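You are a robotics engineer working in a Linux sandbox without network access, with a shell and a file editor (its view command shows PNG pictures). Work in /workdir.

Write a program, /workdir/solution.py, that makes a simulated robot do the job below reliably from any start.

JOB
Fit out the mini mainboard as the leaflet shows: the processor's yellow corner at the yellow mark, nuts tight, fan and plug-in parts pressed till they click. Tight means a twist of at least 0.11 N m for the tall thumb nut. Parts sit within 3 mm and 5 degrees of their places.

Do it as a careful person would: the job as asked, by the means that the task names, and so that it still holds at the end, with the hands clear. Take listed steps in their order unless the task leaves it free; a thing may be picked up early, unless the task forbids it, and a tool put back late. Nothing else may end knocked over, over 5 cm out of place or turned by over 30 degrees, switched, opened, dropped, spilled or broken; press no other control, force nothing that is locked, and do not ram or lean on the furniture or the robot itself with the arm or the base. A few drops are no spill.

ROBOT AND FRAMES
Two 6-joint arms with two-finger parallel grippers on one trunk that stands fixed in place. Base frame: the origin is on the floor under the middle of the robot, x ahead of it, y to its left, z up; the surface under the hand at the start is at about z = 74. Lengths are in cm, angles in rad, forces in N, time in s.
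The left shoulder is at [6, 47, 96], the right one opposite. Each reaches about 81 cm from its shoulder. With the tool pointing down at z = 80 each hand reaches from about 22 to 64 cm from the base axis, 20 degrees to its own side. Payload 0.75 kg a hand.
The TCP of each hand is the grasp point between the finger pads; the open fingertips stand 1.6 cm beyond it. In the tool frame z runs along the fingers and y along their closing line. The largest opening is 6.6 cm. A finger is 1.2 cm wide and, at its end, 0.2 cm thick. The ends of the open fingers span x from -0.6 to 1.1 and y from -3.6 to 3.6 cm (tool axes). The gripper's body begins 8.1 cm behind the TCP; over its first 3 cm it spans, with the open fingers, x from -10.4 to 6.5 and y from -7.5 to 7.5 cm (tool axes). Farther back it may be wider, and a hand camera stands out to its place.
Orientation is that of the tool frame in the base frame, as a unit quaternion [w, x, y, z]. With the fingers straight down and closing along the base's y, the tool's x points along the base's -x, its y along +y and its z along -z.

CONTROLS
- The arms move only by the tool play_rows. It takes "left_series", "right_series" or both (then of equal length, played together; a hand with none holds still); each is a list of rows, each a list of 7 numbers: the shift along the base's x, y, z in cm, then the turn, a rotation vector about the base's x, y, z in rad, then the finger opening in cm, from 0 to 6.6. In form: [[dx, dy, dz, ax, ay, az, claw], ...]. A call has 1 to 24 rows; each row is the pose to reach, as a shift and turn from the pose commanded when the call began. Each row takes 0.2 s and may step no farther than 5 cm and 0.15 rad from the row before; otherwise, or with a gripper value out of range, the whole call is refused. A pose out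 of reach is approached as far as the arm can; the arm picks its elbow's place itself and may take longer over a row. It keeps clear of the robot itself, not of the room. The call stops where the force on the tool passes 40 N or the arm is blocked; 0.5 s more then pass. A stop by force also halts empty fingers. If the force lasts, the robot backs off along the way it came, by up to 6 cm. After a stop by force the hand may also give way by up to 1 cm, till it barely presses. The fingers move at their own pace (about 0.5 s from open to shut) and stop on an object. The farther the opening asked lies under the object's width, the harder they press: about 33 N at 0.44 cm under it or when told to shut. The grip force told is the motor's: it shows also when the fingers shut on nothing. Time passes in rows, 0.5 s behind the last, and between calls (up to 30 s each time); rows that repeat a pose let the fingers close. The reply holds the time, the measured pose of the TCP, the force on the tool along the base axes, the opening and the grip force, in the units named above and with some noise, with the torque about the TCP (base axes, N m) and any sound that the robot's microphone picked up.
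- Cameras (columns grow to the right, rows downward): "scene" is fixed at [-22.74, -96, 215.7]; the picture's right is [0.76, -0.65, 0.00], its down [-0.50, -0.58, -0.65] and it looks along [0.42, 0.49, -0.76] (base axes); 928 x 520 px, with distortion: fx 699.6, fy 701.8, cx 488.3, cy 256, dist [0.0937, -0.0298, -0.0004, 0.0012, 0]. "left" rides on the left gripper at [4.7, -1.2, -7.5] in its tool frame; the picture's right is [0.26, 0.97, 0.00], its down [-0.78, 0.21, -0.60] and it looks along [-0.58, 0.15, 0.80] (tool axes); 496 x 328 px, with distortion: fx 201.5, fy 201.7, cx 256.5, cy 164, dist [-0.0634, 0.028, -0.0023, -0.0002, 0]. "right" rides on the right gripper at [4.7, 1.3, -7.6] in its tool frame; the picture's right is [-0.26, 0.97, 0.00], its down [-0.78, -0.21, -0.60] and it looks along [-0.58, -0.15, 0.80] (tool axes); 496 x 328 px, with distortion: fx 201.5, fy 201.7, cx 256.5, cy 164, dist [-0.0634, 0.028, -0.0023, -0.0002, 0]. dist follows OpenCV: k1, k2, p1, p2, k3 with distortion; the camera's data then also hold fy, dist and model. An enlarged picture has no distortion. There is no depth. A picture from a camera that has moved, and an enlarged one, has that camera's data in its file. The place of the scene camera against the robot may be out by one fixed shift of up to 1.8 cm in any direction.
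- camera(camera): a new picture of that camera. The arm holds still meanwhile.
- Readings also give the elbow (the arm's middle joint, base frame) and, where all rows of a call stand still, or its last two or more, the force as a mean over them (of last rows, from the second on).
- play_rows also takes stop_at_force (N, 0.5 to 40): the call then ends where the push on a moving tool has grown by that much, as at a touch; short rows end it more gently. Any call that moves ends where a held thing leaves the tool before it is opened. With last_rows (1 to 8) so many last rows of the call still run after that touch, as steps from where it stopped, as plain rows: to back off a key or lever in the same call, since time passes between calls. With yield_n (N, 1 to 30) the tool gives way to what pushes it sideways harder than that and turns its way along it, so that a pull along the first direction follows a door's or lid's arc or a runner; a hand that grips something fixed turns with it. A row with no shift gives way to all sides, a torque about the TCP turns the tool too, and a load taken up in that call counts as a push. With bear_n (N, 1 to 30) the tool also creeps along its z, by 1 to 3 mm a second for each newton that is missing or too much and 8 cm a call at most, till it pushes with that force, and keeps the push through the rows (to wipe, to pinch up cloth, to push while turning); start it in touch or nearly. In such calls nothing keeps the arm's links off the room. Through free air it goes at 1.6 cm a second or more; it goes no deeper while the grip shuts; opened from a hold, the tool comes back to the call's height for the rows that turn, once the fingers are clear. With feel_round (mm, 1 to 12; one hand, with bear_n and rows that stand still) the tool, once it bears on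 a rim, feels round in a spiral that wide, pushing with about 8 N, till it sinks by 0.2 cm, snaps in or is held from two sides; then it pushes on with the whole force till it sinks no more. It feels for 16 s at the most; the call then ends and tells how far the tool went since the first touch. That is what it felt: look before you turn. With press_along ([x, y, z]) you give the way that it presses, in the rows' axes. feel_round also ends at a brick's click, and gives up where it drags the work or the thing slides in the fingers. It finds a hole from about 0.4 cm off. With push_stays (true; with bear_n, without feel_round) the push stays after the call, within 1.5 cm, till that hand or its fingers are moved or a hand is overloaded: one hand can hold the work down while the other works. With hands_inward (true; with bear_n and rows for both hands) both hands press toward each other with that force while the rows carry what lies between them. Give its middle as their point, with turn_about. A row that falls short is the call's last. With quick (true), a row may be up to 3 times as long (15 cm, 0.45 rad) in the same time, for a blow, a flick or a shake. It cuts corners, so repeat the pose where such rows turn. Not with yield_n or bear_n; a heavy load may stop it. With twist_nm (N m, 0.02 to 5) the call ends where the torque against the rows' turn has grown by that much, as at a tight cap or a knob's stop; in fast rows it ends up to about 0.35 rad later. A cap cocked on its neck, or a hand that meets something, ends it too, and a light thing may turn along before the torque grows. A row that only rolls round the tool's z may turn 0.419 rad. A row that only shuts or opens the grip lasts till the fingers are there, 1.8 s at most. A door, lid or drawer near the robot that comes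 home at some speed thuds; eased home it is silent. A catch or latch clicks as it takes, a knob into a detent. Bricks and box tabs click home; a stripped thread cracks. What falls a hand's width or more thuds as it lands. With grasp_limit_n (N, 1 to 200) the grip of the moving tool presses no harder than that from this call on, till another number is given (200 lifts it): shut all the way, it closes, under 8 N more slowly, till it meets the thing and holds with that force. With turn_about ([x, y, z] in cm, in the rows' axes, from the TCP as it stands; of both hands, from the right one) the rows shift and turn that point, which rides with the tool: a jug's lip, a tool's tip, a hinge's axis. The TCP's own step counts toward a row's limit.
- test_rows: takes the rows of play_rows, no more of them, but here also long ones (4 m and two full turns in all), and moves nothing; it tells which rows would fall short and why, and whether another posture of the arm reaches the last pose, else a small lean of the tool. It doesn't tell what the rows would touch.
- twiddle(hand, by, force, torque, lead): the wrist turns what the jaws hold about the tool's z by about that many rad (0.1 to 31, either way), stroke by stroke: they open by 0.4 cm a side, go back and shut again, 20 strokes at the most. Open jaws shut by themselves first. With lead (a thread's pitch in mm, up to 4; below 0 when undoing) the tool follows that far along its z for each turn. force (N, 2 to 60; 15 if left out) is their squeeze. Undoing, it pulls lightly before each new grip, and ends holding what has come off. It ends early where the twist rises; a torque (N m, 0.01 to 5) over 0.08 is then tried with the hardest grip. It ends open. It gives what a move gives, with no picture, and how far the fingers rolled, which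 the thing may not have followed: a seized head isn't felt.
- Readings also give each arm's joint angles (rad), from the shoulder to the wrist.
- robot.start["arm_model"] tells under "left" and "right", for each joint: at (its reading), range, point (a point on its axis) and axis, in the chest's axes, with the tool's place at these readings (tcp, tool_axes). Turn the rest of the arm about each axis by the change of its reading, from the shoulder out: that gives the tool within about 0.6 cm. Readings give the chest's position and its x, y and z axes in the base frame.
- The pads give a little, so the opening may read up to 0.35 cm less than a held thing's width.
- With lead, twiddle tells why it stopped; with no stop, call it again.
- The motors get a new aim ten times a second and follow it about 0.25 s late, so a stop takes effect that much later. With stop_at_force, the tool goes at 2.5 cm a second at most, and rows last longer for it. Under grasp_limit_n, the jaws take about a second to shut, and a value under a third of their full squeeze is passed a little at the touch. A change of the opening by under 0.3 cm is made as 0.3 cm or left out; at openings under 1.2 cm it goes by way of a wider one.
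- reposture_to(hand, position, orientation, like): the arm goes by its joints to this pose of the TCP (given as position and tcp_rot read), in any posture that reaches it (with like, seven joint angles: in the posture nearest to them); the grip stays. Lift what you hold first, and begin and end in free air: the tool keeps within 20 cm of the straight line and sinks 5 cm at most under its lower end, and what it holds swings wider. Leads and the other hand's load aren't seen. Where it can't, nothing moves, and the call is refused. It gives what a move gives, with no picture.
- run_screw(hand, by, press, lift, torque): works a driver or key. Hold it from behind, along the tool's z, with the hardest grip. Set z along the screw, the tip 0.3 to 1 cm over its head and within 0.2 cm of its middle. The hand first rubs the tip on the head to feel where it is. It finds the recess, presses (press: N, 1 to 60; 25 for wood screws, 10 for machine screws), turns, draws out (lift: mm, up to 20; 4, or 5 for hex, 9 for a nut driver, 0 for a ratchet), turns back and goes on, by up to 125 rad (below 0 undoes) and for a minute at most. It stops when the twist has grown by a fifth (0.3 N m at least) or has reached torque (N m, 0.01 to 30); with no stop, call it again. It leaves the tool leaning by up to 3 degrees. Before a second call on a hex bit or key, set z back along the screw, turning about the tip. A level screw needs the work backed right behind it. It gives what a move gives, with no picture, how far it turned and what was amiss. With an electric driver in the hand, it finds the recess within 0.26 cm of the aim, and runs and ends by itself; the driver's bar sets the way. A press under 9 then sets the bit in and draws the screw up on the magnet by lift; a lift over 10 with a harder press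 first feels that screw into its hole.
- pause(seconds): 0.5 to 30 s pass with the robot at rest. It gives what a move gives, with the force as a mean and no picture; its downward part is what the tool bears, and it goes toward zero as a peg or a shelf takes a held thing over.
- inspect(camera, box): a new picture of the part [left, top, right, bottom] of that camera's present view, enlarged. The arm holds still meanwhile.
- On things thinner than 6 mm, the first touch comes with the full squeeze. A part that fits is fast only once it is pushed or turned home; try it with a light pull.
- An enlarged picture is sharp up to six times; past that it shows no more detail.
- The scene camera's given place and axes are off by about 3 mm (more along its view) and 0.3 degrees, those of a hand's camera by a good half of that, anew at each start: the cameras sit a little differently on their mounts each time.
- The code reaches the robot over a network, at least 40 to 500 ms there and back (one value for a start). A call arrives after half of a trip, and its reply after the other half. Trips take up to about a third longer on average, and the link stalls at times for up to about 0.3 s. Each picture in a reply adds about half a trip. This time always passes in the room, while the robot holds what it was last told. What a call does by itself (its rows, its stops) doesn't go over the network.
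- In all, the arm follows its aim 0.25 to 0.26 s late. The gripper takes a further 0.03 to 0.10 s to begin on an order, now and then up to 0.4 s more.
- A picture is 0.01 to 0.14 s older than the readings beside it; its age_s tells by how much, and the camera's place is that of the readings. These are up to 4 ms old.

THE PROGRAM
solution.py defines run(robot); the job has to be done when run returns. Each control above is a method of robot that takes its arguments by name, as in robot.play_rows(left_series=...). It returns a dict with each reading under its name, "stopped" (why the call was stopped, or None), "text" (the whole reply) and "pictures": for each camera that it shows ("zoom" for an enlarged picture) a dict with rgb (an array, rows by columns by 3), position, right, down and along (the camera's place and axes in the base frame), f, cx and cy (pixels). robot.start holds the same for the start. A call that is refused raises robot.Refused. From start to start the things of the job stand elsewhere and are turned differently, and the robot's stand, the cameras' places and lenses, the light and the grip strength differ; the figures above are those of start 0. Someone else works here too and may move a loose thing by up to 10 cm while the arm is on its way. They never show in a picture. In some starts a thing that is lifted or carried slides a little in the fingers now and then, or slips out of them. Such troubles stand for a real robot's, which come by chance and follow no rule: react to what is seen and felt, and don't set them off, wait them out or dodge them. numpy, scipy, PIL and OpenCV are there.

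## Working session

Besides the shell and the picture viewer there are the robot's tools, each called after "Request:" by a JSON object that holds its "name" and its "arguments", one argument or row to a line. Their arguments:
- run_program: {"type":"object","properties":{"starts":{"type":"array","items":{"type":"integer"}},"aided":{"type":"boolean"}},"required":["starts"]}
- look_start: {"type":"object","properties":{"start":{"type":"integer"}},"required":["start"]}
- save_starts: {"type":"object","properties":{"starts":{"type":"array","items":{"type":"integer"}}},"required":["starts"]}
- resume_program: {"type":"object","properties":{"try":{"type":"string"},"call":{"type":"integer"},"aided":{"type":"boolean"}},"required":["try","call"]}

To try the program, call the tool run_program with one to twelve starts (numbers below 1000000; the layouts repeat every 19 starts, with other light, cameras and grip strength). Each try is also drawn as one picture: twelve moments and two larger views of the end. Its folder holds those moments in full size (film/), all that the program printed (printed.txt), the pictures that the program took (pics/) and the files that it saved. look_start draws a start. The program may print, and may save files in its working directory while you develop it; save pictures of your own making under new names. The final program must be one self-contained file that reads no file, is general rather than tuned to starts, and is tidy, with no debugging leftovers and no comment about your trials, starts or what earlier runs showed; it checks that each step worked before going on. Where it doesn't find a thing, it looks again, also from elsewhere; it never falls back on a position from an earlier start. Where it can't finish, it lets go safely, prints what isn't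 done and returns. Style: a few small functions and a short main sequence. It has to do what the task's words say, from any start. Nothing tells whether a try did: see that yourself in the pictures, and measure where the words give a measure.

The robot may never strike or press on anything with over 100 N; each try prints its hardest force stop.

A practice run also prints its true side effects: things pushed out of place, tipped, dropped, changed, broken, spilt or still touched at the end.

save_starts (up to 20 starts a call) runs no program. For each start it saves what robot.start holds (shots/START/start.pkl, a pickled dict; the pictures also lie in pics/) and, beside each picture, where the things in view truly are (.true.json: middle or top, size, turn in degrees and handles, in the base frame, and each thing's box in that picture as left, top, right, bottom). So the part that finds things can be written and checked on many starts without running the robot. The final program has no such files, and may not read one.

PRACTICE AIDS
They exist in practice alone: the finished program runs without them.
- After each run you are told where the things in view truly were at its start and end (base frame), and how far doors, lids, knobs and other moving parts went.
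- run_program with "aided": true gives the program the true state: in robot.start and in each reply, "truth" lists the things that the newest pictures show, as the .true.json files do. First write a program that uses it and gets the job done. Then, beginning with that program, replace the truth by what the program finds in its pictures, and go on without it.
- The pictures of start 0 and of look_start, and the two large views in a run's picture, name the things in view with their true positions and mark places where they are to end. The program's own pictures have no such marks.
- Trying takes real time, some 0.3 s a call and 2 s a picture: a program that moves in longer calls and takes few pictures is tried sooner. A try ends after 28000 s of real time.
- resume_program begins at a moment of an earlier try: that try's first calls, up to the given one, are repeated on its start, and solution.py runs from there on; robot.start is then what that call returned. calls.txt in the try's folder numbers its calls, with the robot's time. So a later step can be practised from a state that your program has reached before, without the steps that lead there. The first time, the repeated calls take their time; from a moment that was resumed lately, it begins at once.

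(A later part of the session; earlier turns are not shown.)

```bash
cd /workdir; cat src/4_hand.py src/5_find.py src/6_calibrate.py src/7_world.py
```

```text
SHOULDERS = {'left': np.array([6, 47, 96.]), 'right': np.array([6, -47, 96.])}
UPPER_ARM, FOREARM, WRIST = np.array([5.955, 0, 30]), 30, 19.98
STIFFNESS = np.array([200, 200, 235, 45, 105, 25])  # N m / rad
OPEN, FULL_SQUEEZE = 6.6, 200


def forward(side, q):
    """Tool poses for one or many sets of six joint angles."""
    R = spin(Z, q[..., 0]) @ spin(Y, q[..., 1])
    elbow = SHOULDERS[side] + R @ UPPER_ARM
    R = R @ spin(Y, q[..., 2] - np.pi / 2)
    T = np.zeros(q.shape[:-1] + (4, 4)) + np.eye(4)
    T[..., :3, :3] = R @ spin(X, q[..., 3]) @ spin(Y, q[..., 4]) @ spin(X, q[..., 5]) @ spin(Y, np.pi / 2)
    T[..., :3, 3] = elbow + FOREARM * R[..., 0] + WRIST * T[..., :3, 2]
    return T


def inverse(side, T):
    """Joint angles for one or many tool poses."""
    x, y, z = (T[..., :3, 3] - WRIST * T[..., :3, 2] - SHOULDERS[side]).T
    out, upper, crook = np.hypot(x, y), np.linalg.norm(UPPER_ARM), np.arctan2(UPPER_ARM[0], UPPER_ARM[2])
    bend = np.arccos(np.clip((out ** 2 + z ** 2 - upper ** 2 - FOREARM ** 2) / (2 * upper * FOREARM), -1, 1))
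    swing = np.arctan2(y, x)
    lift = np.arctan2(out, z) - np.arctan2(FOREARM * np.sin(bend), upper + FOREARM * np.cos(bend)) - crook
    M = spin(Y, np.pi / 2 - lift - bend - crook) @ spin(Z, -swing) @ T[..., :3, :3] @ spin(Y, -np.pi / 2)
    return np.stack([swing, lift, bend + crook, np.arctan2(M[..., 1, 0], -M[..., 2, 0]),
                     np.arccos(np.clip(M[..., 0, 0], -1, 1)), np.arctan2(M[..., 0, 1], M[..., 0, 2])], -1)


def lag(q, way):
    """How far the soft joints rest behind their command, after moving in the given directions."""
    load, lean = np.sin(q[1] + .196), np.cos(q[1] + q[2] + q[4] - np.pi / 2)
    return (way * np.array([5, 6.3 + 10.4 * load, 8, 3, 1.7, 5]) - (0, 7.1 + 19.6 * load, 10, 0, 6 * lean, 0)) / 1000


def upright(at, yaw=0., lean=0.):
    """A tool pose that points down and leans towards the direction `yaw`."""
    return pose(at, spin(Z, yaw) @ spin(Y, np.pi - lean))


def camera_pose(picture):
    axes = np.array([picture['right'], picture['down'], picture['along']]).T
    return pose(picture['position'], Rotation.from_matrix(axes).as_matrix())


class Hand:
    """One arm with its gripper and camera. Poses are true ones; `offsets` leads from the motors' readings to them."""

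    def __init__(self, robot, side):
        self.robot, self.side, self.sign = robot, side, np.sign(SHOULDERS[side][1])
        self.offsets, self.trim, self.white = np.zeros(6), np.zeros(6), np.full(3, 150.)
        self.opening, self.held, self.heard = OPEN, None, False
        self.note(robot.start)
        self.lens = robot.start['pictures'][side]
        self.given_mount = self.mount = inv(self.read) @ camera_pose(self.lens)
        self.aim, self.wanted = self.read, self.q
        self.home = upright([27, 38 * self.sign, 102], 0, .2)

    def note(self, reply):
        w, x, y, z = reply[self.side + '_tcp_rot']
        self.read = pose(reply[self.side + '_position'], Rotation.from_quat([x, y, z, w]).as_matrix())
        self.q, self.width, self.reply = inverse(self.side, self.read), reply[self.side + '_width'], reply
        self.heard |= any('heard' in line and ('snap' in line or 'click' in line) for line in reply['text'].split('\n'))

    def true(self, q):
        return forward(self.side, q + self.offsets)

    def joints(self, T):
        return inverse(self.side, T) - self.offsets

    def bearing(self, point):
        return np.arctan2(*(point - SHOULDERS[self.side])[1::-1])

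    @property
    def pose(self):
        return self.true(self.q)

    def send(self, aims, quick=False, **options):
        """Commands the poses one after the other, with rows between them where they lie too far apart."""
        steps = []
        for old, new in zip([self.aim, *aims], aims):
            d = offset(old, new)
            n = int(max(np.linalg.norm(d[:3]) / 4.7, np.linalg.norm(d[3:]) / (.4 if quick else .145))) + 1
            steps += [nudged(old, d * k / n) for k in range(1, n + 1)]
        for first in range(0, len(steps), 24):
            rows = [[*(T[:3, 3] - self.aim[:3, 3]), *Rotation.from_matrix(T[:3, :3] @ self.aim[:3, :3].T).as_rotvec(),
                     self.opening] for T in steps[first:first + 24]]
            self.note(self.robot.play_rows(**{self.side + '_series': np.round(rows, 5).tolist()}, quick=quick, **options))
            self.aim = steps[first:first + 24][-1]
            if self.reply['stopped']:
                self.aim, self.wanted = self.read, self.q
                raise Setback(f"the {self.side} arm was stopped: {self.reply['stopped']}")

    def play(self, path, quick=False):
        """Follows joint angles, one set a row, and makes up for the joints' lag."""
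        behind, self.wanted = [self.q, self.q, *path], path[-1]
        self.send([forward(self.side, q + self.trim + lag(q, np.clip((q - old) / .003, -1, 1)))
                   for q, old in zip(path, behind)], quick)

    def go(self, T, step=2.):
        """Moves the tool along a straight line."""
        start = self.true(self.wanted)
        d = offset(start, T)
        n = int(max(np.linalg.norm(d[:3]) / step, np.linalg.norm(d[3:]) / .09)) + 1
        self.play([self.joints(nudged(start, d * k / n)) for k in range(1, n + 1)])

    def settle(self, T, tolerance):
        """Comes down on a pose, again if need be, till the sticking joints rest there. Gives the remaining miss."""
        for again in range(5):
            if again:
                self.trim = np.clip(self.trim + .5 * (self.wanted - self.q), -.025, .025)
                self.go(shifted(T, .8 * Z))
            self.go(T, .5)
            miss = self.pose[:3, 3] - T[:3, 3]
            if np.abs(miss).max() < tolerance:
                break
        return miss

    def push(self, force, T=None):
        """Commands the joints just so far past their rest, or past a pose near by, that the tool presses with this force."""
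        q = self.q if T is None else self.joints(T)
        levers = (self.true(self.q + np.eye(6) * 1e-5) - self.pose)[:, :3, 3] * 1e3
        aim = forward(self.side, q + lag(q, np.clip((q - self.q) / .01, -1, 1)) + levers @ force / STIFFNESS)
        self.send([nudged(self.aim, offset(self.aim, aim) / 2), aim, aim])
        self.wanted = self.q

    def swing(self, T):
        """Lets the robot move the arm by its joints; afterwards the commanded pose is known exactly."""
        q = self.joints(T)
        aim = forward(self.side, q + lag(q, np.sign(q - self.q)))
        x, y, z, w = Rotation.from_matrix(aim[:3, :3]).as_quat()
        like = np.insert(q * ((-1, 1, 1, -1, 1, -1) if self.side == 'left' else 1), 2, 0)
        self.note(self.robot.reposture_to(hand=self.side, position=aim[:3, 3].tolist(), orientation=[w, x, y, z],
                                          like=like.tolist()))
        self.aim, self.wanted = aim, q

    def grip(self, opening, squeeze=FULL_SQUEEZE):
        if min(opening, OPEN) != self.opening:
            self.opening = float(min(opening, OPEN))
            self.send([self.aim] * 3, grasp_limit_n=squeeze)

    def look(self, points):
        """A view from the hand's camera, enlarged to frame the given points."""
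        size = np.array(self.lens['rgb'].shape[1::-1])
        p = apply(inv(self.pose @ self.mount), points)
        p = np.clip(p[:, :2] / np.maximum(p[:, 2:], .1), -1.3, 1.3)
        square = (p ** 2).sum(1, keepdims=True)
        p = p * (1 + self.lens['dist'][0] * square + self.lens['dist'][1] * square ** 2)
        p = p * self.lens['f'] + (self.lens['cx'], self.lens['cy'])
        span = np.clip((np.ptp(p, axis=0) / size).max() * 1.1, 1 / 6, 1)
        return self.snap(np.clip((p.min(0) + p.max(0)) / 2 / size - span / 2, 0, 1 - span), span)

    def snap(self, corner=(0, 0), span=1.):
        """A view of a part of the camera's field, given in fractions of it."""
        size = np.array(self.lens['rgb'].shape[1::-1])
        frame = [int(v) for v in (*size * corner, *size * np.add(corner, span))]
        picture = self.robot.inspect(camera=self.side, box=frame)['pictures']['zoom']
        self.q = inverse(self.side, camera_pose(picture) @ inv(self.given_mount))
        view = View(picture, self.pose @ self.mount, self.white)
        view.covers = [(finger_shape(self.width, .08, None), self.pose)]
        return view
CELL = .4
UP, SIDE = np.zeros(3), Y * np.pi / 2
LIES = {  # turn, height, count and fold of the turns about the vertical; easy kinds and usual ways to lie come first
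    'memory': [(UP, .6, 18, 2), (SIDE, 0, 36, 1)], 'peg rack': [(UP, 0, 24, 2)], 'memory rack': [(UP, 0, 16, 2)],
    'drive': [(UP, 0, 16, 2)], 'radio': [(UP, 0, 12, 2)], 'fan': [(UP, 0, 6, 4)], 'cooler': [(UP, 0, 16, 2)],
    'stand': [(UP, 0, 6, 4)], 'processor': [(UP, 0, 24, 1)], 'heat sink': [(UP, 0, 12, 2)],
    'spacer': [(UP, 0, 1, 1), (SIDE, 0, 6, 2)], 'nut': [(SIDE, 0, 20, 1), (UP, 0, 1, 1), (2 * SIDE, 0, 1, 1)]}
RACKS = {'memory': .6, 'processor': 1.4, 'nut': .74}  # how high parts rest on their racks
HINTS = {('memory', 'memory rack'): [pose((x, 0, -.6)) for x in (-2.1, 2.1)],
         ('stand', 'processor'): pose(Z * 1.4) @ turns(4), ('peg rack', 'nut'): [pose((0, y, .74)) for y in PEGS]}


class Relief:
    """The heights of a scene on a fine grid: as they are, and widened by each of the margins."""
    ORIGIN, STEP, MARGINS = np.array([-10, -90]), .2, np.array([0, .2, .6, 1.2])

    def __init__(self, scene, floor=TABLE):
        self.heights = np.full((4, 550, 900), floor, np.float32)
        for solids, T in scene:
            for solid in solids:
                self.paint(solid, T)
        for k, cells in enumerate(np.rint(self.MARGINS / self.STEP).astype(int)):
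            disc = cv2.getStructuringElement(cv2.MORPH_ELLIPSE, (2 * cells + 1,) * 2)
            self.heights[k] = cv2.dilate(self.heights[0], disc) + max(0, self.MARGINS[k] - .2)

    def cells(self, points):
        cell = np.rint((points[..., :2] - self.ORIGIN) / self.STEP).astype(int)
        return np.moveaxis(np.clip(cell, 0, np.array(self.heights.shape[1:]) - 1), -1, 0)

    def paint(self, solid, T):
        rows, columns = (np.arange(c.min(), c.max() + 1) for c in self.cells(apply(T, solid.corners)))
        normals = solid.planes[:, :3] @ T[:3, :3].T
        beyond = (grid(rows, columns) * self.STEP + self.ORIGIN) @ normals[:, :2].T + solid.planes[:, 3] - normals @ T[:3, 3]
        up = normals[:, 2] > -1e-6
        z = (.05 - beyond) / np.where(up, np.maximum(normals[:, 2], 1e-6), normals[:, 2])
        top, patch = z[..., up].min(-1), (0, *np.ix_(rows, columns))
        self.heights[patch] = np.maximum(self.heights[patch], (top - .05) * (top > z[..., ~up].max(-1)))

    def at(self, points, margin=0):
        return self.heights[(margin, *self.cells(points))]

    def depth(self, poses, points, margins):
        """For each pose, how far the deepest of the points lies within things, or within its margin about them."""
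        depths = [[]]
        for first in range(0, len(poses), 500):
            placed = points @ poses[first:first + 500, :3, :3].transpose(0, 2, 1) + poses[first:first + 500, None, :3, 3]
            depths.append((self.at(placed, margins) - placed[..., 2]).max(1))
        return np.concatenate(depths)


class Backdrop:
    """Knows where a view differs from the things that have been found so far."""

    def __init__(self, view, scene):
        self.view, self.shape = view, tuple((view.size[::-1] + 2) // 3)
        self.pixels = grid(*map(np.arange, self.shape)).reshape(-1, 2)[:, ::-1] * 3.
        self.far, self.expected = np.full(len(self.pixels), np.inf), np.full((len(self.pixels), 3), np.nan)
        self.add([*scene, *view.covers])
        colours = view.rgb[::3, ::3].reshape(-1, 3)
        bare = (self.expected == 1).all(1) & (mismatch(colours, np.ones(3)) < .8)
        if bare.sum() > 500:
            view.rgb /= np.median(colours[bare], 0)
        light = np.log(view.rgb.mean(2) + .15)
        ripple = cv2.GaussianBlur(light, (0, 0), .7) - cv2.GaussianBlur(light, (0, 0), 2)
        self.rough = cv2.GaussianBlur(ripple ** 2, (0, 0), 1.5)[::3, ::3].ravel() / .06 ** 2
        self.seen = cv2.GaussianBlur(view.rgb, (0, 0), .7)[::3, ::3].reshape(-1, 3)
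        self.seen[view.glare[::3, ::3].ravel()] = np.nan

    def add(self, scene):
        for solids, T in scene:
            if len(solids) < 3 or self.view.shows(corners(solids, T)).any():
                far, colour, _ = trace(self.view, self.pixels, [(solids, T)])
                nearer = far < self.far
                self.far[nearer], self.expected[nearer] = far[nearer], colour[nearer]

    def seek(self, solids, glare=.4):
        """Rates each pixel by how much better the colours of a thing would explain it."""
        palette = {shade for s in solids if s.colour
                   for shade in (s.colour, s.sides or s.colour, tuple(np.minimum(np.add(s.colour, glare), 1.5)))}
        striking = self.rough + (np.maximum(self.seen.mean(1) - 1.2, 0) / .25) ** 2
        odd = np.minimum(mismatch(self.seen, self.expected) + striking * (self.expected == 1).all(1), 1)
        some = odd > .15
        miss = np.min([mismatch(self.seen[some], np.array(colour)) for colour in palette], 0)
        self.gain = np.where(np.isnan(odd), np.nan, -.3)
        self.gain[some] = odd[some] - np.minimum(1.5 * miss, 1.1) - .25


def vote(backdrops, points):
    """The mean rating of the points over all views that show them; sharp views count most."""
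    total, count = np.zeros(points.shape[:-1]), np.full(points.shape[:-1], 8.)
    for b in backdrops:
        shown = b.view.shows(points)
        column, row = np.rint(b.view.project(points[shown]) / 3).astype(int).T
        cell, distance = row * b.shape[1] + column, np.linalg.norm(points[shown] - b.view.T[:3, 3], axis=1)
        weight = (np.isfinite(b.gain[cell]) & (distance < b.far[cell] + 1)) * (b.view.f / distance) ** 3
        total[shown] += np.nan_to_num(b.gain[cell]) * weight
        count[shown] += weight
    return total / count


def resting(solids, turn=(0, 0, 0), height=0):
    """The pose of a thing that is turned like this and has its middle over the origin."""
    T = pose(turn=turn)
    return shifted(T, [*-middle(solids, T)[:2], height - corners(solids, T)[:, 2].min()])


def guesses(backdrops, solids, rests, seed):
    """Slides a thing's silhouette about the seed in each of the given poses. Gives the likeliest ones."""
    view = max((b.view for b in backdrops), key=lambda v: v.sharpness(seed[None])[0])
    size = np.ptp(corners(solids), axis=0).max()
    steps = np.linspace(-1, 1, 11) * (.8 + .2 * size)
    shifts = grid(steps, steps, [0]).reshape(-1, 1, 3)
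    disc = CHANCE.uniform(-.75, .75, (1200, 2)) * size * view.f / np.linalg.norm(seed - view.T[:3, 3])
    found = []
    for rest in rests:
        T = shifted(rest, seed * (1, 1, 0) + Z * TABLE)
        pixels = view.project(middle(solids, T)) + disc
        far, colour, _ = trace(view, pixels, [(solids, T)])
        hit = np.flatnonzero(np.isfinite(colour[:, 0]))
        if len(hit):
            points = view.T[:3, 3] + view.rays(pixels[hit[:70]]) * far[hit[:70], None]
            worth = vote(backdrops, points + shifts).mean(1) * len(hit)
            found.append((worth.max(), shifted(T, shifts[worth.argmax(), 0])))
    return [T for worth, T in sorted(found, key=lambda f: -f[0]) if worth > 0][:3]


def doubt_of(kind, T, shift, height):
    """How far a thing that rests at about this pose may be off it. Nuts lie at a slant."""
    solids, slant = SHAPES[kind], .2 if kind == 'nut' else .01
    return spread_about(T, pose(middle(solids, T)), (shift, shift, height + slant), (slant, slant, .1))


def bedded(kind, T):
    """The pose near T in which a thing rests flat on the bench, or on its rack."""
    solids, axis = SHAPES[kind], T[:3, 2]
    flat = unit(axis * ((0, 0, 1) if abs(axis[2]) > .7 else (1, 1, 0)))
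    T = pose(middle(solids, T), np.cross(axis, flat)) @ shifted(T, -middle(solids, T))
    height = corners(solids, T)[:, 2].min() - TABLE
    return shifted(T, Z * (min(0, RACKS.get(kind, 0), key=lambda floor: abs(floor - height)) - height))


def fit_loose(kind, T, shift, views, scene):
    """Fits a loose thing freely and as resting flat. The latter is preferred, since one camera tells little of depth."""
    T, share = fit(SHAPES[kind], T, doubt_of(kind, T, shift, .25), views, scene, 4)
    flat = bedded(kind, T)
    doubt = spread_about(flat, pose(middle(SHAPES[kind], flat)), (.2, .2, .06), (.01, .01, .03))
    flat, flat_share = fit(SHAPES[kind], flat, doubt, views, scene, 4)
    return (flat, flat_share) if flat_share > share - .07 else (T, share)


def refined(views, kind, T, scene):
    """Fits a thing in the views from the place that shows most of it, and if that fails, from the next best."""
    points, places, tries = corners(SHAPES[kind], T), {}, [(T, 0)]
    points = points[np.r_[points.argmin(0), points.argmax(0)]]
    for view in views:
        if view.shows(points).any():
            places.setdefault(view.place, []).append(view)
    for together in sorted(places.values(), key=lambda some: -np.max([v.sharpness(points) for v in some], 0).sum())[:2]:
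        if tries[-1][1] < .7:
            tries.append(fit(SHAPES[kind], T, doubt_of(kind, T, .4, .1), together, scene, 5))
    return best(tries)


def find(backdrops, kind, area, scene, hints=()):
    """Looks for one more thing of a kind, first at the hinted poses. Gives its pose and how sure that is."""
    solids, views, relief = SHAPES[kind], [b.view for b in backdrops], Relief(scene)
    size = np.sort(np.ptp(corners(solids), axis=0))
    for b in backdrops:
        b.seek(solids)
    points = area + Z * middle(solids, resting(solids, *LIES[kind][0][:2]))[2]
    points[..., 2] += np.minimum(relief.at(area) - TABLE, 1.4) * (size[2] < 6)
    heat = cv2.GaussianBlur(np.maximum(vote(backdrops, points), 0), (0, 0), size[1] * .3 / CELL)
    tries = [(None, 0)]

    def consider(T, handicap=0.):
        T, share = refined(views, kind, T, scene)
        buried = relief.at(middle(solids, T), 1) > middle(solids, T)[2] + .3
        tries.append((T, share - handicap - .5 * buried))

    for T in hints:
        if vote(backdrops, middle(solids, T)[None]) > -.1:
            consider(T)
    for _ in range(6):
        seed = points.reshape(-1, 3)[heat.argmax()]
        if heat.max() < .05 or best(tries)[1] > .75:
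            break
        heat[np.linalg.norm(points - seed, axis=-1) < .6 * size[2] + .5] = 0
        near = [b for b in backdrops if b.view.shows(around(seed, size[2] * .3)).any()]
        support = np.median(relief.at(around(seed, 1), 1)) - TABLE
        for number, (turn, height, count, fold) in enumerate(LIES[kind]):
            for floor in {height, max(height, support * (.3 < support < 7))}:
                for T in guesses(near, solids, turns(count, fold) @ resting(solids, turn, floor), seed):
                    consider(T, .2 * (number > 0))
    return best(tries)


def find_table(views):
    """The pose of the middle of the bench's front edge: the one that has grey within its edges and none outside."""
    origin, step = np.array([10, -80]), .25
    area = grid(np.arange(origin[0], 90, step), np.arange(origin[1], 80, step), [TABLE])[:, :, 0]
    total, count = 0, 1e-6
    for view in views:
        pixels = view.project(area)
        shown = view.inside(pixels, 2) & (pixels[..., 1] < .4 * view.size[1])
        total, count = total + shown * np.exp(-2 * mismatch(view.colours(pixels), np.ones(3))), count + shown
    grey = np.where(count > .5, total / count, .5)
    edge = np.array([(0, y, 1, 0) for y in np.linspace(-47, 47, 30)]
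                    + [(x, side * TABLE_HALF, 0, -side) for x in np.linspace(2, 20, 10) for side in (-1, 1)])
    places, tries = grid(np.arange(15, 45, step), np.arange(-22, 22, step)).reshape(-1, 1, 2), []
    for yaw in np.linspace(-.05, .05, 11):
        worth = 0
        for inward in (-2, -.5, .5, 2):
            probes = places + (edge[:, :2] + inward * edge[:, 2:]) @ spin(Z, yaw)[:2, :2].T
            worth += np.sign(inward) * grey[tuple(np.rint((probes - origin) / step).astype(int).T)].mean(0)
        tries.append((pose((*places[worth.argmax(), 0], TABLE), Z * yaw), worth.max()))
    return best(tries)[0]
OUTLOOKS = [(20, .15), (27, .2), (33, .28), (38, .42), (42, .6)]  # x, lean
BOARD_VIEWS = [(0, .2, 27), (.7, .1, 24), (-.7, .1, 24), (-.5, .3, 20), (.4, .3, 20), (0, 0, 19), (1.3, -.1, 21),
               (-1.3, -.1, 21)]  # turn, lean, distance


def outlook(hand, number, aside=(0, 0, 0)):
    x, lean = OUTLOOKS[number]
    return upright(np.add([x, 30 * hand.sign, 108], aside), 0, lean) @ pose(turn=Z * .26 * hand.sign)


def aimed(hand, target, turn, lean, distance):
    """A tool pose, well over the bench and within reach, from which the camera sees the target beyond the fingers."""
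    yaw = hand.bearing(target)
    eye = upright((0, 0, 0), yaw + turn, lean) @ hand.mount
    T = upright(target - unit(eye[:3, 2] - .3 * eye[:3, 1]) * distance - eye[:3, 3], yaw + turn, lean)
    T[2, 3] = max(T[2, 3], TABLE + 10)
    while hand.joints(T)[1] > 1.05:
        T = shifted(T, -spin(Z, yaw) @ X)
    return T


def bench_grey(view, white):
    pixels = view.rgb.reshape(-1, 3) * white
    grey = (np.ptp(pixels, axis=1) < .22 * pixels.max(1)) & (pixels.max(1) > 80) & (pixels.max(1) < 215)
    return np.median(pixels[grey], 0)


def fit_mount(hand):
    """Finds the camera's true place on the gripper from the fingers, at three openings. Tells whether it did."""
    views, sky = [], ([box(0, 0, 900, 900, 30, 31, (1, 1, 1), (1, 1, 1))], np.eye(4))
    for opening in (1.5, 4, OPEN):
        hand.grip(opening)
        view = hand.look(apply(hand.pose, np.array([[0, y, z] for y in (-4.2, 4.2) for z in (-2.5, 2.5)])))
        view.T, view.covers, view.shape = hand.given_mount, [], finger_shape(hand.width)
        views.append(view)
    T, share = fit(None, np.eye(4), np.array([.2, .2, .2, .004, .004, .004]), views, [sky], rounds=4)
    hand.mount = inv(T) @ hand.given_mount
    return share > .6


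def greenest(view):
    area = grid(np.arange(26, 60, CELL), np.arange(-28, 28, CELL), [TABLE + 1.4])[:, :, 0]
    backdrop = Backdrop(view, [BENCH])
    backdrop.seek([box(0, 0, 1, 1, 0, 1, GREEN)], glare=0)
    heat = cv2.GaussianBlur(np.maximum(vote([backdrop], area), 0), (0, 0), 5 / CELL, borderType=cv2.BORDER_CONSTANT)
    return area.reshape(-1, 3)[heat.argmax()]


def board_in(view, tool, parts=()):
    """Tries the board, with the parts on it, in every turn at the greenest place of a view, and then about the best try."""
    def attempt(T):
        doubt = np.hstack([spread_about(T, tool, .8, .03), np.diag([1., 1., 0, 0, 0, .12])[:, [0, 1, 5]]])
        return fit([*BOARD, *parts], T, doubt, [view], [(BENCH[0], pose(Z * (TABLE - 6)))], 5)

    centre, tries = levelled(pose(greenest(view)), TABLE), []
    for again in range(4):
        tries += [attempt(shifted(centre, CHANCE.normal(size=3) * (2, 2, 1) * bool(again)) @ turn) for turn in turns(16)]
        for _ in range(2):
            T = best(tries)[0]
            tries += [attempt(T @ move) for move in (*turns(4), *map(pose, around(0, 2)))]
        if best(tries)[1] > .7:
            break
    return best(tries)


def locate_board(hand, parts=()):
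    """Looks for the board from afar and then from near by."""
    for number in (1, 2, 0):
        hand.swing(outlook(hand, number))
        centre = greenest(hand.snap())
        hand.swing(aimed(hand, centre, *BOARD_VIEWS[0]))
        T, share = board_in(hand.look(around(centre, 17)), hand.pose, parts)
        if share > .55:
            return T
    raise Setback("the board wasn't found")


def fit_offsets(hands, sightings, board):
    """Finds the joint offsets of the arms and the board's pose that explain all sightings of the board."""
    def place(x):
        return nudged(levelled(board, TABLE), np.r_[x[0], x[1], 0, 0, 0, x[2]])

    def misfit(x):
        rows = [x[:3] / (5, 5, .2), x[3:] / .04]
        for hand, q, seen in sightings:
            tool = forward(hand.side, q + x[3:].reshape(-1, 6)[hands.index(hand)])
            rows.append(offset(tool, place(x) @ inv(seen)) / (.06, .06, .06, .004, .004, .004))
        return np.concatenate(rows)

    x = least_squares(misfit, np.zeros(3 + 6 * len(hands)), loss='soft_l1', f_scale=3).x
    for hand, offsets in zip(hands, x[3:].reshape(-1, 6)):
        hand.offsets = offsets
    return place(x)


def calibrate(hands):
    """Learns the cameras' colours and mounts, and the arms' offsets from views of the board. Gives the board's pose."""
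    for hand in hands:
        hand.swing(hand.home)
    sightings = []
    for hand in hands:
        for number in (1, 2, 3):
            hand.swing(outlook(hand, number))
            hand.white = bench_grey(hand.snap((.3, 0), .4), hand.white)
            if fit_mount(hand):
                break
        board = locate_board(hand)
        for count, place in enumerate(BOARD_VIEWS):
            if count:
                hand.swing(aimed(hand, board[:3, 3] + Z, *place))
            view = hand.look(corners(BOARD[:1], board))
            T, share = fit(BOARD, board, spread_about(board, hand.pose, *((.9, .05), (.4, .02))[count > 2]), [view], [BENCH], 6)
            sightings += [(hand, hand.q, inv(hand.pose) @ T)] * int(share > .55)
            board = fit_offsets(hands, sightings, board)
        hand.swing(hand.home)
        if sum(seer is hand for seer, *_ in sightings) < 5:
            raise Setback(f"the {hand.side} arm couldn't be calibrated")
    return board
TILES = [((0, 0), 1), ((0, 0), .4), ((.3, 0), .4), ((.6, 0), .4)]


class Thing:
    """A part or a rack. `T` is its pose on the bench, or in the tool while it is held, or on the board once it is there."""

    def __init__(self, kind, T):
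        self.kind, self.solids, self.T = kind, SHAPES[kind], T
        self.width, self.hold, self.origin, self.fast, self.toe = 0, None, None, False, np.zeros(3)


class World:
    """What is known about the bench."""

    def __init__(self, robot):
        self.hands = [Hand(robot, side) for side in SHOULDERS]
        self.board = self.watched = self.table = pose()  # `watched` is the board as the idle hand sees it
        self.fixed, self.loose, self.mounted, self.due = [], [], [], []
        self.board_lost, self.thing_lost, self.setbacks = False, True, 0

    def other(self, hand):
        return self.hands[hand is self.hands[0]]

    def parts(self, board, but=None):
        return [(thing.solids, board @ thing.T) for thing in self.mounted if thing is not but]

    def scene(self, but=None):
        return [*self.fixed, (BOARD, self.board), *self.parts(self.board, but),
                *((thing.solids, thing.T) for thing in self.loose if thing is not but)]


def register(world, seer, views, board, shift=0., slide=0.):
    """The board's pose as views from one place show it, if the camera may be off by `shift` and the board by `slide`."""
    doubt = np.hstack([spread_about(board, seer.pose, shift, shift / 25), slide * np.diag([1, 1, 0, 0, 0, .08])[:, [0, 1, 5]]])
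    return fit(BOARD, board, doubt[:, doubt.any(0)], views, [(BENCH[0], board), *world.parts(board)], 4 + (shift > .3))


def overlook(world, hand, aside):
    """Views of one hand's half of the bench. Those that show the board are set right by it."""
    views = []
    hand.grip(1.2)
    for number in range(len(OUTLOOKS)):
        travel(world, hand, outlook(hand, number, aside))
        new = [hand.snap(*tile) for tile in TILES]
        board, share = register(world, hand, new, levelled(world.board, TABLE), .4, .2)
        for view in new if share > .6 else ():
            right = levelled(world.board, TABLE) @ inv(board)
            view.T, view.covers = right @ view.T, [(solids, right @ T) for solids, T in view.covers]
        views += new
    travel(world, hand, hand.home)
    return views


def furnish(world, views):
    """Finds the bench's edges and the leaflet on its stand."""
    world.table = find_table(views[::len(TILES)])
    leaflet = world.table @ pose(X * 30.2)
    for doubt, some in (((1.5, 2.5, 0, 0, 0, .03), views[::len(TILES)]), ((.5, .5, 0, 0, 0, .01), views)):
        leaflet, _ = fit(SHAPES['leaflet'], leaflet, np.array(doubt), some, [BENCH], 5)
    world.fixed = [([box(TABLE_DEPTH / 2, 0, TABLE_DEPTH / 2 - 1.2, TABLE_HALF - 1.2, -2, -.3, (1, 1, 1))], world.table),
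                   ([box(TABLE_DEPTH + 3, 0, 3, 90, 0, 80)], world.table), (hidden(SHAPES['leaflet'], .4), leaflet)]


def take_stock(world, views):
    """Finds the racks and all parts that aren't on the board yet."""
    before, world.loose = world.loose, []
    backdrops = [Backdrop(view, world.scene()) for view in views]
    area = apply(world.table, grid(np.arange(0, TABLE_DEPTH, CELL), np.arange(-TABLE_HALF, TABLE_HALF, CELL), [0])[:, :, 0])
    kinds = [step.kind for step in world.due if step not in world.mounted] + ['memory rack', 'peg rack', 'stand']
    for kind in sorted(kinds, key=list(LIES).index):
        hints = [thing.T for thing in before if thing.kind == kind]
        hints += [thing.T @ hint for thing in world.loose for hint in HINTS.get((thing.kind, kind), ())]
        T, share = find(backdrops, kind, area, world.scene(), hints)
        if share > .38 and (share > .6 or np.abs(apply(inv(world.board), T[:3, 3])[:2]).max() > 9):
            world.loose.append(Thing(kind, T))
            for backdrop in backdrops:
                backdrop.add([(SHAPES[kind], T)])


def survey(world):
    aside = CHANCE.uniform(-2, 2, 3) * bool(world.fixed)
    views = [view for hand in world.hands for view in overlook(world, hand, aside)]
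    if not world.fixed:
        furnish(world, views)
    take_stock(world, views)
    world.thing_lost = False
```

```bash
cd /workdir; cat src/8_plan.py src/9_moves.py
```

```text
Hold = namedtuple('Hold', 'frame width half_across half_high leans cost rough', defaults=(0, False))
Part = namedtuple('Part', 'fold holds rim inside free rest clicks')
LEANS, ALL_ROUND = np.linspace(-.96, .96, 13), np.linspace(-np.pi, np.pi, 40, endpoint=False)


def hold(yaw, width, low, high, half_across=9., leans=LEANS, along=0):
    """A band on two opposite faces of a part within which the fingertips may lie."""
    frame = pose(turn=Z * yaw) @ pose((along, 0, (low + high) / 2))
    return Hold(frame, width, half_across, (high - low) / 2, leans, .15 * abs(along))


def square_holds(width, low, high):
    return [hold(0, width, low, high), hold(np.pi / 2, width, low, high)]


SKEW_HOLDS = [Hold(pose((along, 0, .8), X * .26), 2.38, 9, .3, LEANS, 1, True) for along in (-2, 0, 2)]  # for more reach
PARTS = {  # heights over the seat: a miss lands at `rim`, a hit gets below `inside`, is let go at `free` and stays below `rest`
    'processor': Part(1, square_holds(3.16, .28, .58), .19, .1, 0, .04, False),
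    'heat sink': Part(2, square_holds(2.6, .55, 1.69), .25, .19, 0, .17, True),
    'drive': Part(2, [hold(0, 2.2, .55, 1.2, along=along) for along in (0, 2)] + SKEW_HOLDS, .25, .19, 0, .17, True),
    'radio': Part(2, [hold(0, 2.8, .35, .6), hold(np.pi / 2, 1.6, .35, .6)], .25, .19, 0, .17, True),
    'spacer': Part(24, [hold(0, 1.23, .3, 1.2, .55, ALL_ROUND)], 2.6, 2.3, 1.5, .1, False),
    'cooler': Part(2, square_holds(5.48, 1.7, 2.79), 1.4, 1.1, .2, .1, False),
    'nut': Part(24, [hold(0, 1.97, 1.95, 3.45, .7, ALL_ROUND), Hold(pose(Z * 1.65, X * np.pi / 2), 3.3, .55, .5, [0])],
                1.24, 1.05, .65, .8, False),
    'fan': Part(4, [hold(0, 5, .45, 1.2)], .23, .18, 0, .17, True),
    'memory': Part(2, [hold(np.pi / 2, .68, 1.9, 3.2, along=along) for along in (0, 2, 4)], .51, .27, 0, .95, True)}
PLAY = .9  # how much wider than a part the fingers open
NUT_OPENING, PITCH = 3.1, .07


def grasp(hold, lean, flip=0):
    """The tool's pose in a part's frame, with the fingertips as deep in the hold as they may go."""
    c, s = abs(np.cos(lean)) + 1e-9, abs(np.sin(lean)) + 1e-9
    depth = min((hold.half_across - c / 2) / s, (hold.half_high - s / 2) / c)
    return hold.frame @ upright((0, 0, 0), 0, lean) @ pose(Z * (depth - TIP), Z * flip) @ inv(FINGERS)


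def gripper_points(opening):
    """Points on the gripper in the tool frame, each with the number of the margin that it should keep."""
    depths = TIP - np.array([0, .4, .9, 1.5, 2.2, 3, 4, 5.1, 6, 6.8])
    half, inner, outer = (np.interp(-depths, -FINGER_LEVELS[:, 0], FINGER_LEVELS[:, k]) for k in (1, 2, 3))
    fingers = [np.c_[u * half, side * (y + opening / 2), depths]
               for u in np.linspace(-1, 1, 5) for y in (inner, outer) for side in (-1, 1)]
    body = [grid(*(np.linspace(a, b, int((b - a) / 2.6) + 2) for a, b in zip(*solid.corners[[0, -1]]))).reshape(-1, 3)
            for solid in GRIPPER]
    points = np.vstack([apply(FINGERS, np.vstack(fingers)), *body])
    return points, 1 + (points[:, 2] < -1) + (points[:, 2] < -5.5)


def strain(hand, poses):
    """How awkward each tool pose is for the arm; infinite where it is out of reach."""
    q = np.array([hand.joints(shifted(poses, Z * up)) for up in (0, 5)])
    within = ((q > (-2.5, -1.5, .35, -2.4, .25, -2.9)) & (q < (2.5, 1.19, 2.9, 2.4, 2.05, 2.9))).all((0, 2))
    stretch = np.interp(q[0, :, 1] + max(hand.offsets[1], 0), (.8, 1.05, 1.25), (0, .12, 1))
    stretch += np.interp(q[..., 2].min(0), (.35, .6, .85), (1, .15, 0))
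    cost = np.where(within, stretch + .05 * q[0, :, 3] ** 2 + .01 * q[0, :, 5] ** 2, np.inf)
    near, outer = within & (poses[:, 0, 3] < 42), corners([*GRIPPER, *finger_shape(3)[2:]])
    for T in poses[near], forward(hand.side, q[0, near]):
        points = outer @ T[:, :3, :3].transpose(0, 2, 1) + T[:, None, :3, 3]
        cost[near] += np.maximum(np.minimum(PLATFORM_EDGE - points[..., 0], PLATFORM_TOP - points[..., 2]).max(1) + .5, 0)
    return cost


def crowding(relief, poses, opening):
    """How near the gripper comes to things in each tool pose; infinite where it would be well within them."""
    points, margins = gripper_points(opening)
    within, near = relief.depth(poses, points, 0), relief.depth(poses, points, margins)
    return np.where(within < 1, np.clip(near, 0, 1) + 8 * np.maximum(within, 0), np.inf)


def tilt(poses):
    return np.arccos(np.clip(-poses[..., 2, 2], -1, 1))


def costs(hands, relief, poses, opening, care):
    """The cost of each tool pose for each hand. `care` weighs a leaning tool."""
    total = np.full((len(hands), len(poses)), np.inf)
    some = np.flatnonzero((tilt(poses) < 1) & (np.abs(poses[:, 2, 1]) < .4))
    total[:, some] = [strain(hand, poses[some]) for hand in hands]
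    some = np.flatnonzero(np.isfinite(total).any(0))
    total[:, some] += care[some] * tilt(poses[some]) ** 2 + 4 * poses[some, 2, 1] ** 2 + crowding(relief, poses[some], opening)
    return total


def free_places(world, relief, step):
    """Poses on clear spots of the bench in which a part can be put down to be taken anew. Memory would fall over."""
    solids, fold = step.solids, PARTS[step.kind].fold
    rests = np.array([*turns(24 // fold, fold) @ resting(solids), *turns(12)[:12 * (fold > 4)] @ resting(solids, SIDE)])
    radius = np.linalg.norm(corners(solids, rests[-1])[:, :2], axis=1).max()
    spots = apply(world.table, grid(np.arange(radius + 2, 32, 1.5), np.arange(-42, 42, 1.5), [0]).reshape(-1, 3))
    places = np.array([shifted(rests, spot) for spot in spots])
    clear = relief.depth(places.reshape(-1, 4, 4), cloud(solids, .4), 3).reshape(len(spots), -1) < 1.45
    remoteness = np.linalg.norm((spots - [33, 0, TABLE]) * (1.5, 1, 0), axis=1) - 12 * clear.mean(1) + 999 * ~clear.any(1)
    chosen = []
    for _ in range(10 * (step.kind != 'memory')):
        nearest = remoteness.argmin()
        chosen += list(places[nearest, clear[nearest]])
        remoteness[np.linalg.norm(spots - spots[nearest], axis=1) < 6] = np.inf
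    return chosen


class Route:
    """The cheapest way to bring a part to its seat: by one grasp, or by several with stops on the bench between them."""
    STOP = .7

    def __init__(self, world, step):
        self.world, part = world, PARTS[step.kind]
        self.relief, self.twins = Relief(world.scene()), turns(part.fold)
        self.grasps = [(np.array([grasp(hold, lean, flip) for lean in hold.leans for flip in (0, np.pi)]), hold)
                       for hold in part.holds]
        seat = shifted(levelled(world.board, TABLE) @ step.T, Z * part.free)
        self.places = np.array([seat, *free_places(world, self.relief, step)])
        self.is_seat = np.arange(len(self.places)) == 0
        cost = self.rate(self.relief, self.places, self.grasps, self.is_seat).min(2)
        self.after_place = np.where(self.is_seat, 0, np.inf)
        for _ in range(4):
            self.after_grasp = (cost + self.after_place[:, None]).min(1)
            self.after_place[1:] = (cost + self.after_grasp[:, None]).min((0, 2))[1:] + self.STOP

    def rate(self, relief, places, grasps, is_seat):
        """Costs by hand, place, twin of the part's pose there, and grasp."""
        rated = []
        for poses, hold in grasps:
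            tools = places[:, None, None] @ self.twins[:, None] @ poses
            seated = np.repeat(is_seat, tools[0].size // 16)
            cost = costs(self.world.hands, relief, tools.reshape(-1, 4, 4), hold.width + PLAY, 1 + seated) + hold.cost
            cost[:, seated & hold.rough] = np.inf
            rated.append(cost.reshape(-1, *tools.shape[:3]))
        return np.concatenate(rated, -1)

    def whim(self, shape):
        """Extra costs that make the choice a different one after each setback."""
        return np.random.default_rng(self.world.setbacks).uniform(0, .15 * self.world.setbacks, shape)

    def take(self, thing):
        """The cost, the hand, the tool's pose in the part's frame and the hold of the best grasp on a loose part."""
        relief = Relief(self.world.scene(thing), min(TABLE, corners(thing.solids, thing.T)[:, 2].min()))
        tools = self.twins[:, None] @ np.concatenate([poses for poses, _ in self.grasps])
        cost = self.rate(relief, thing.T[None], self.grasps, [False])[:, 0] + self.after_grasp[:, None]
        cost += [.1 * np.minimum(angle(hand.pose, thing.T @ tools) * 8, 2) for hand in self.world.hands]
        cost += self.whim(cost.shape[::2])[:, None]
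        hand, twin, number = np.unravel_index(cost.argmin(), cost.shape)
        holds = [hold for poses, hold in self.grasps for _ in poses]
        return cost.min(), self.world.hands[hand], tools[twin, number], holds[number]

    def put(self, hand, anew):
        """Whether the held part is to go to its seat now, and the pose in which it is best let go."""
        cost = self.rate(self.relief, self.places, [(inv(hand.held.T)[None], hand.held.hold)], self.is_seat)
        cost = cost[self.world.hands.index(hand), ..., 0] + self.after_place[:, None]
        cost[1:] += self.whim((len(cost) - 1, 1)) - 9 * anew
        if np.isinf(cost.min()):
            return False, hand.held.origin
        place, twin = np.unravel_index(cost.argmin(), cost.shape)
        return place == 0, self.places[place] @ self.twins[twin]


def best_press(world, step):
    """The hand and the tool's pose, in the part's frame, with which the shut fingers press on the middle of its top."""
    tools, top = [], corners(step.solids)[:, 2].max()
    for yaw in np.arange(8) * np.pi / 4 if step.kind != 'memory' else (-np.pi / 2, np.pi / 2):
        for lean in LEANS[1:-1]:
            T = upright((0, 0, 0), yaw, lean)
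            tools.append(shifted(T, Z * top - apply(T, np.array([.5 * np.sign(round(lean, 2)), 0, TIP]))) @ inv(FINGERS))
    poses = world.board @ step.T @ np.array(tools)
    cost = costs(world.hands, Relief(world.scene(step)), poses, 0, np.full(len(poses), 2))
    cost += [.1 * angle(hand.pose, poses) for hand in world.hands]
    hand, number = np.unravel_index(cost.argmin(), cost.shape)
    if np.isinf(cost.min()):
        raise Setback(f"the {step.kind} can't be pressed")
    return world.hands[hand], tools[number]


def best_stroke(world, step):
    """The hand and the row of tool poses, in the nut's frame, that turn it farthest with the least lean."""
    relief, tries = Relief(world.scene(step)), []
    for lean in np.linspace(-.8, .8, 17):
        tools = turns(48)[::-1] @ grasp(hold(0, 0, 2.45, 3.3), lean)
        poses = world.board @ step.T @ tools
        for hand, cost in zip(world.hands, costs(world.hands, relief, poses, NUT_OPENING, np.zeros(len(poses)))):
            q = hand.joints(poses)
            smooth = (cost < .9) & (np.roll(cost, -1) < .9) & (np.abs(np.roll(q, -1, 0) - q).max(1) < .35)
            lengths = [np.argmin([*np.roll(smooth, -first), False]) for first in range(len(poses))]
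            worth = min(max(lengths), 22) / 22 - abs(lean) - .05 * (lean < 0) - .3 * cost[np.argmax(lengths)]
            if max(lengths) > 3:
                tries.append(((hand, np.roll(tools, -np.argmax(lengths), 0)[:max(lengths) + 1]), worth))
    if not tries:
        raise Setback("the nut can't be turned")
    return best(tries)[0]
def between(hand, A, B, step):
    """Joint angles, one set a row, that lead from one tool pose to another."""
    start, end = hand.joints(A), hand.joints(B)
    rows = max(np.linalg.norm(A[:3, 3] - B[:3, 3]) / step, np.abs(end - start).max() / .135, angle(A, B) / .135)
    return list(np.linspace(start, end, int(rows) + 2)[1:])


def travel(world, hand, T):
    """Moves to a pose: straight up, across where the gripper and its load clear everything, and straight down."""
    points, relief, start = gripper_points(hand.opening)[0], Relief(world.scene()), hand.true(hand.wanted)
    if hand.held:
        points = np.vstack([points, apply(hand.held.T, cloud(hand.held.solids))])
    ways = []
    for extra, vias in (0, []), (3, []), (7, []), (3, [hand.home]), (10, [hand.home]):
        up, down = (shifted(end, Z * (np.clip(relief.depth(end[None], points, 3)[0] + 1.2, 0, 12) + extra)) for end in (start, T))
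        across = [q for A, B in zip([up, *vias], [*vias, down]) for q in between(hand, A, B, 3.5)]
        ways.append((max(relief.depth(hand.true(np.array(across)), points, 3).max(), -.5), up, across, down))
    _, up, across, down = min(ways, key=lambda way: way[0])
    hand.trim = np.zeros(6)
    hand.play([*between(hand, start, up, 1.8), hand.joints(up), *across, hand.joints(down), *between(hand, down, T, 1.5)])


def park(world, hand):
    if np.linalg.norm(hand.pose[:3, 3] - hand.home[:3, 3]) > 3:
        travel(world, hand, hand.home)


def sight(world, seer, hand, points):
    """A view of the points from either hand, that knows what the working hand and its load hide."""
    view = seer.look(points)
    if seer is not hand:
        view.covers += [(finger_shape(hand.width, .1, None), hand.pose), (GRIPPER, hand.pose)]
    if hand.held:
        view.covers += [(hidden(hand.held.solids, .15), hand.pose @ hand.held.T)]
    return view


def watch(world, hand, board, shift):
    """Finds the board in a view from the idle hand. Gives the view."""
    watcher = world.other(hand)
    view = sight(world, watcher, hand, corners(BOARD[:1], board))
    world.watched, share = register(world, watcher, [view], board, shift, .3)
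    if share < .48:
        world.board_lost = True
        raise Setback("the board isn't where it was")
    return view


def follow_board(world, hand):
    """Follows the board, which slides when it is worked on, with the idle hand's camera. Gives the view."""
    before = world.watched
    view = watch(world, hand, before, 0)
    world.board = world.board @ inv(before) @ world.watched
    return view


def approach(world, hand, T):
    """Brings one hand to a pose over the board and the other to where it can watch, and finds the board with both."""
    watcher = world.other(hand)
    if np.linalg.norm(hand.pose[:3, 3] - T[:3, 3]) > 12:
        park(world, watcher)
    travel(world, hand, T)
    post = aimed(watcher, T[:3, 3] * (1, 1, 0) + Z * (TABLE + 2), 0, .6, 38)
    if np.linalg.norm(watcher.pose[:3, 3] - post[:3, 3]) > 3:
        travel(world, watcher, post)
    watch(world, hand, levelled(world.board, TABLE), .4)
    board, share = register(world, hand, [sight(world, hand, hand, corners(BOARD[:1], world.watched))], world.watched, .25)
    world.board = board if share > .5 else world.watched


def yellowness(views, T):
    """How yellow the views are where the processor's yellow corner would be."""
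    spot = apply(T, np.array([[-1., -1, .58], [-1.2, -.7, .58], [-.7, -1.2, .58]]))
    seen = [view.colours(view.project(spot)[None])[0][view.sharpness(spot) > 0] for view in views]
    red, green, blue = np.log(np.vstack(seen + [np.ones((1, 3))]) + .05).mean(0)
    return (red + green) / 2 - blue


def identify(world, thing, T, views):
    """Fits a loose part in close views, and settles the quarter turns that its outline leaves open."""
    scene, count = world.scene(thing), {'processor': 4, 'heat sink': 2, 'cooler': 2}.get(thing.kind, 1)
    tries = [fit_loose(thing.kind, T @ turn, .2, views, scene) for turn in turns(4)[:count]]
    return max(tries, key=lambda t: t[1] + 3 * (thing.kind == 'processor' and yellowness(views, t[0])))


def review(world, hand, thing):
    """Looks at a loose part and its neighbours from close by, and corrects their poses. Gives the views."""
    centre = middle(thing.solids, thing.T)
    views = [hand.look(around(centre, 11))]
    board, share = register(world, hand, views, levelled(world.board, TABLE), .4, .2)
    world.board = board if share > .6 else world.board
    for other in world.loose:
        if other is not thing and np.linalg.norm(corners(other.solids, other.T) - centre, axis=1).min() < 8:
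            T, share = fit_loose(other.kind, other.T, .3, views, world.scene(other))
            other.T = T if share > .6 else other.T
    T, share = fit_about(thing.solids, thing.T, doubt_of(thing.kind, thing.T, .5, .4), views, world.scene(thing), around(0, 1))
    for searched in (False, True):
        if share > .45:
            views[1:] = [hand.look(corners(hidden(thing.solids, .6), T))]
            T, share = identify(world, thing, T, views)
        if share > .55:
            thing.T = T
            return views
        if not searched:
            area = grid(*[np.arange(-12, 12, CELL)] * 2, [0])[:, :, 0] + (*centre[:2], TABLE)
            T, share = find([Backdrop(views[0], world.scene(thing))], thing.kind, area, world.scene(thing))
    world.thing_lost = True
    raise Setback(f"the {thing.kind} isn't where it was seen")


def hover(world, step):
    """Brings a hand over the handiest part for a step, and plans the grasp on what it sees from there."""
    route, things = Route(world, step), [thing for thing in world.loose if thing.kind == step.kind]
    if not things:
        world.thing_lost = True
        raise Setback(f'no {step.kind} was found')
    thing = min(things, key=lambda thing: route.take(thing)[0])
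    looked = None
    for _ in range(5):
        cost, hand, tool, thing.hold = route.take(thing)
        T = thing.T @ tool
        if np.isinf(cost):
            break
        if looked is hand and angle(T, hand.pose) < .3 and np.linalg.norm(T[:3, 3] - hand.pose[:3, 3]) < 9:
            return hand, thing, tool, views
        park(world, world.other(hand))
        travel(world, hand, shifted(T, 3.5 * Z - 3.5 * T[:3, 2]))
        hand.grip(thing.hold.width + 3)
        looked, views = hand, review(world, hand, thing)
    raise Setback(f'no way was found to take the {step.kind}')


def fetch(world, step):
    """Takes a part for a step, and lifts it."""
    hand, thing, tool, views = hover(world, step)
    width = thing.hold.width
    hand.grip(width + PLAY)
    tips = apply(thing.T @ tool @ FINGERS, Z * TIP)[2]
    above = corners(thing.solids, thing.T)[:, 2].max() - tips + 1.1
    hand.go(shifted(thing.T @ tool, Z * max(above, 4)))
    hand.settle(shifted(thing.T @ tool, Z * above), .2)
    views.append(hand.look(corners(hidden(thing.solids, .4), thing.T)))
    T, share = fit_loose(thing.kind, thing.T, .15, views[1:], world.scene(thing))
    if share < .4:
        raise Setback(f'the {thing.kind} has moved')
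    thing.T = thing.origin = T
    for higher in (0, .15):
        hand.grip(width + PLAY)
        if np.abs(hand.settle(shifted(T @ tool, Z * higher), .09)).max() > .4:
            raise Setback(f"the fingers didn't get down to the {thing.kind}")
        hand.grip(0)
        if hand.width < width + .1:
            break
    if not -.38 < hand.width - width < .1:
        raise Setback(f"the {thing.kind} wasn't gripped as planned")
    world.loose.remove(thing)
    in_tool = inv(hand.pose) @ T
    hand.held, thing.T, thing.width = thing, shifted(in_tool, -Y * apply(in_tool, middle(thing.solids))[1]), hand.width
    hand.go(shifted(hand.pose, Z * 4), .8)
    return hand


def fit_held(world, hand, views, carried=False):
    """Corrects the pose of the held part, which may tilt between the fingers, or slide far on its way. Tells if it was seen."""
    thing, T, along = hand.held, hand.pose @ hand.held.T, unit(np.cross(hand.pose[:3, 1], Z))
    reach = min(np.ptp(corners(thing.solids, T) @ along) / 2, 3.6)
    slides = [-.6 * Z, *(way * by * along for by in np.arange(.6, reach + .1, .6) for way in (-1, 1))]
    doubt = spread_about(T, hand.pose @ pose(Z * 1.2), (.22, .06, .22), (.015, .07, .02))
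    T, share = fit_about(thing.solids, T, doubt, views, [(BENCH[0], world.board), *world.scene()], slides * carried)
    if share > .33:
        thing.T = inv(hand.pose) @ T
    return share > .33


def let_go(hand, force=2):
    """Opens the fingers with no side load on them and draws them up. Gives the part, with its pose on the bench."""
    hand.push(-force * Z)
    thing, hand.held = hand.held, None
    thing.T = hand.pose @ thing.T
    hand.grip(thing.width + PLAY)
    hand.go(shifted(hand.pose, Z * 4), .8)
    return thing


def lay_down(world, hand, place):
    """Sets the held part down on a free spot of the bench."""
    park(world, world.other(hand))
    travel(world, hand, shifted(place @ inv(hand.held.T), Z * 2))
    if not hand.held.hold.rough:
        fit_held(world, hand, [hand.look(corners(hidden(hand.held.solids, .5), hand.pose @ hand.held.T))], True)
    T = place @ inv(hand.held.T)
    if np.abs(hand.settle(shifted(T, Z * 1), .15)).max() > .5:
        raise Setback(f"the {hand.held.kind} didn't get down to the bench")
    hand.go(shifted(T, Z * -.45), .2)
    world.loose.append(let_go(hand))
```

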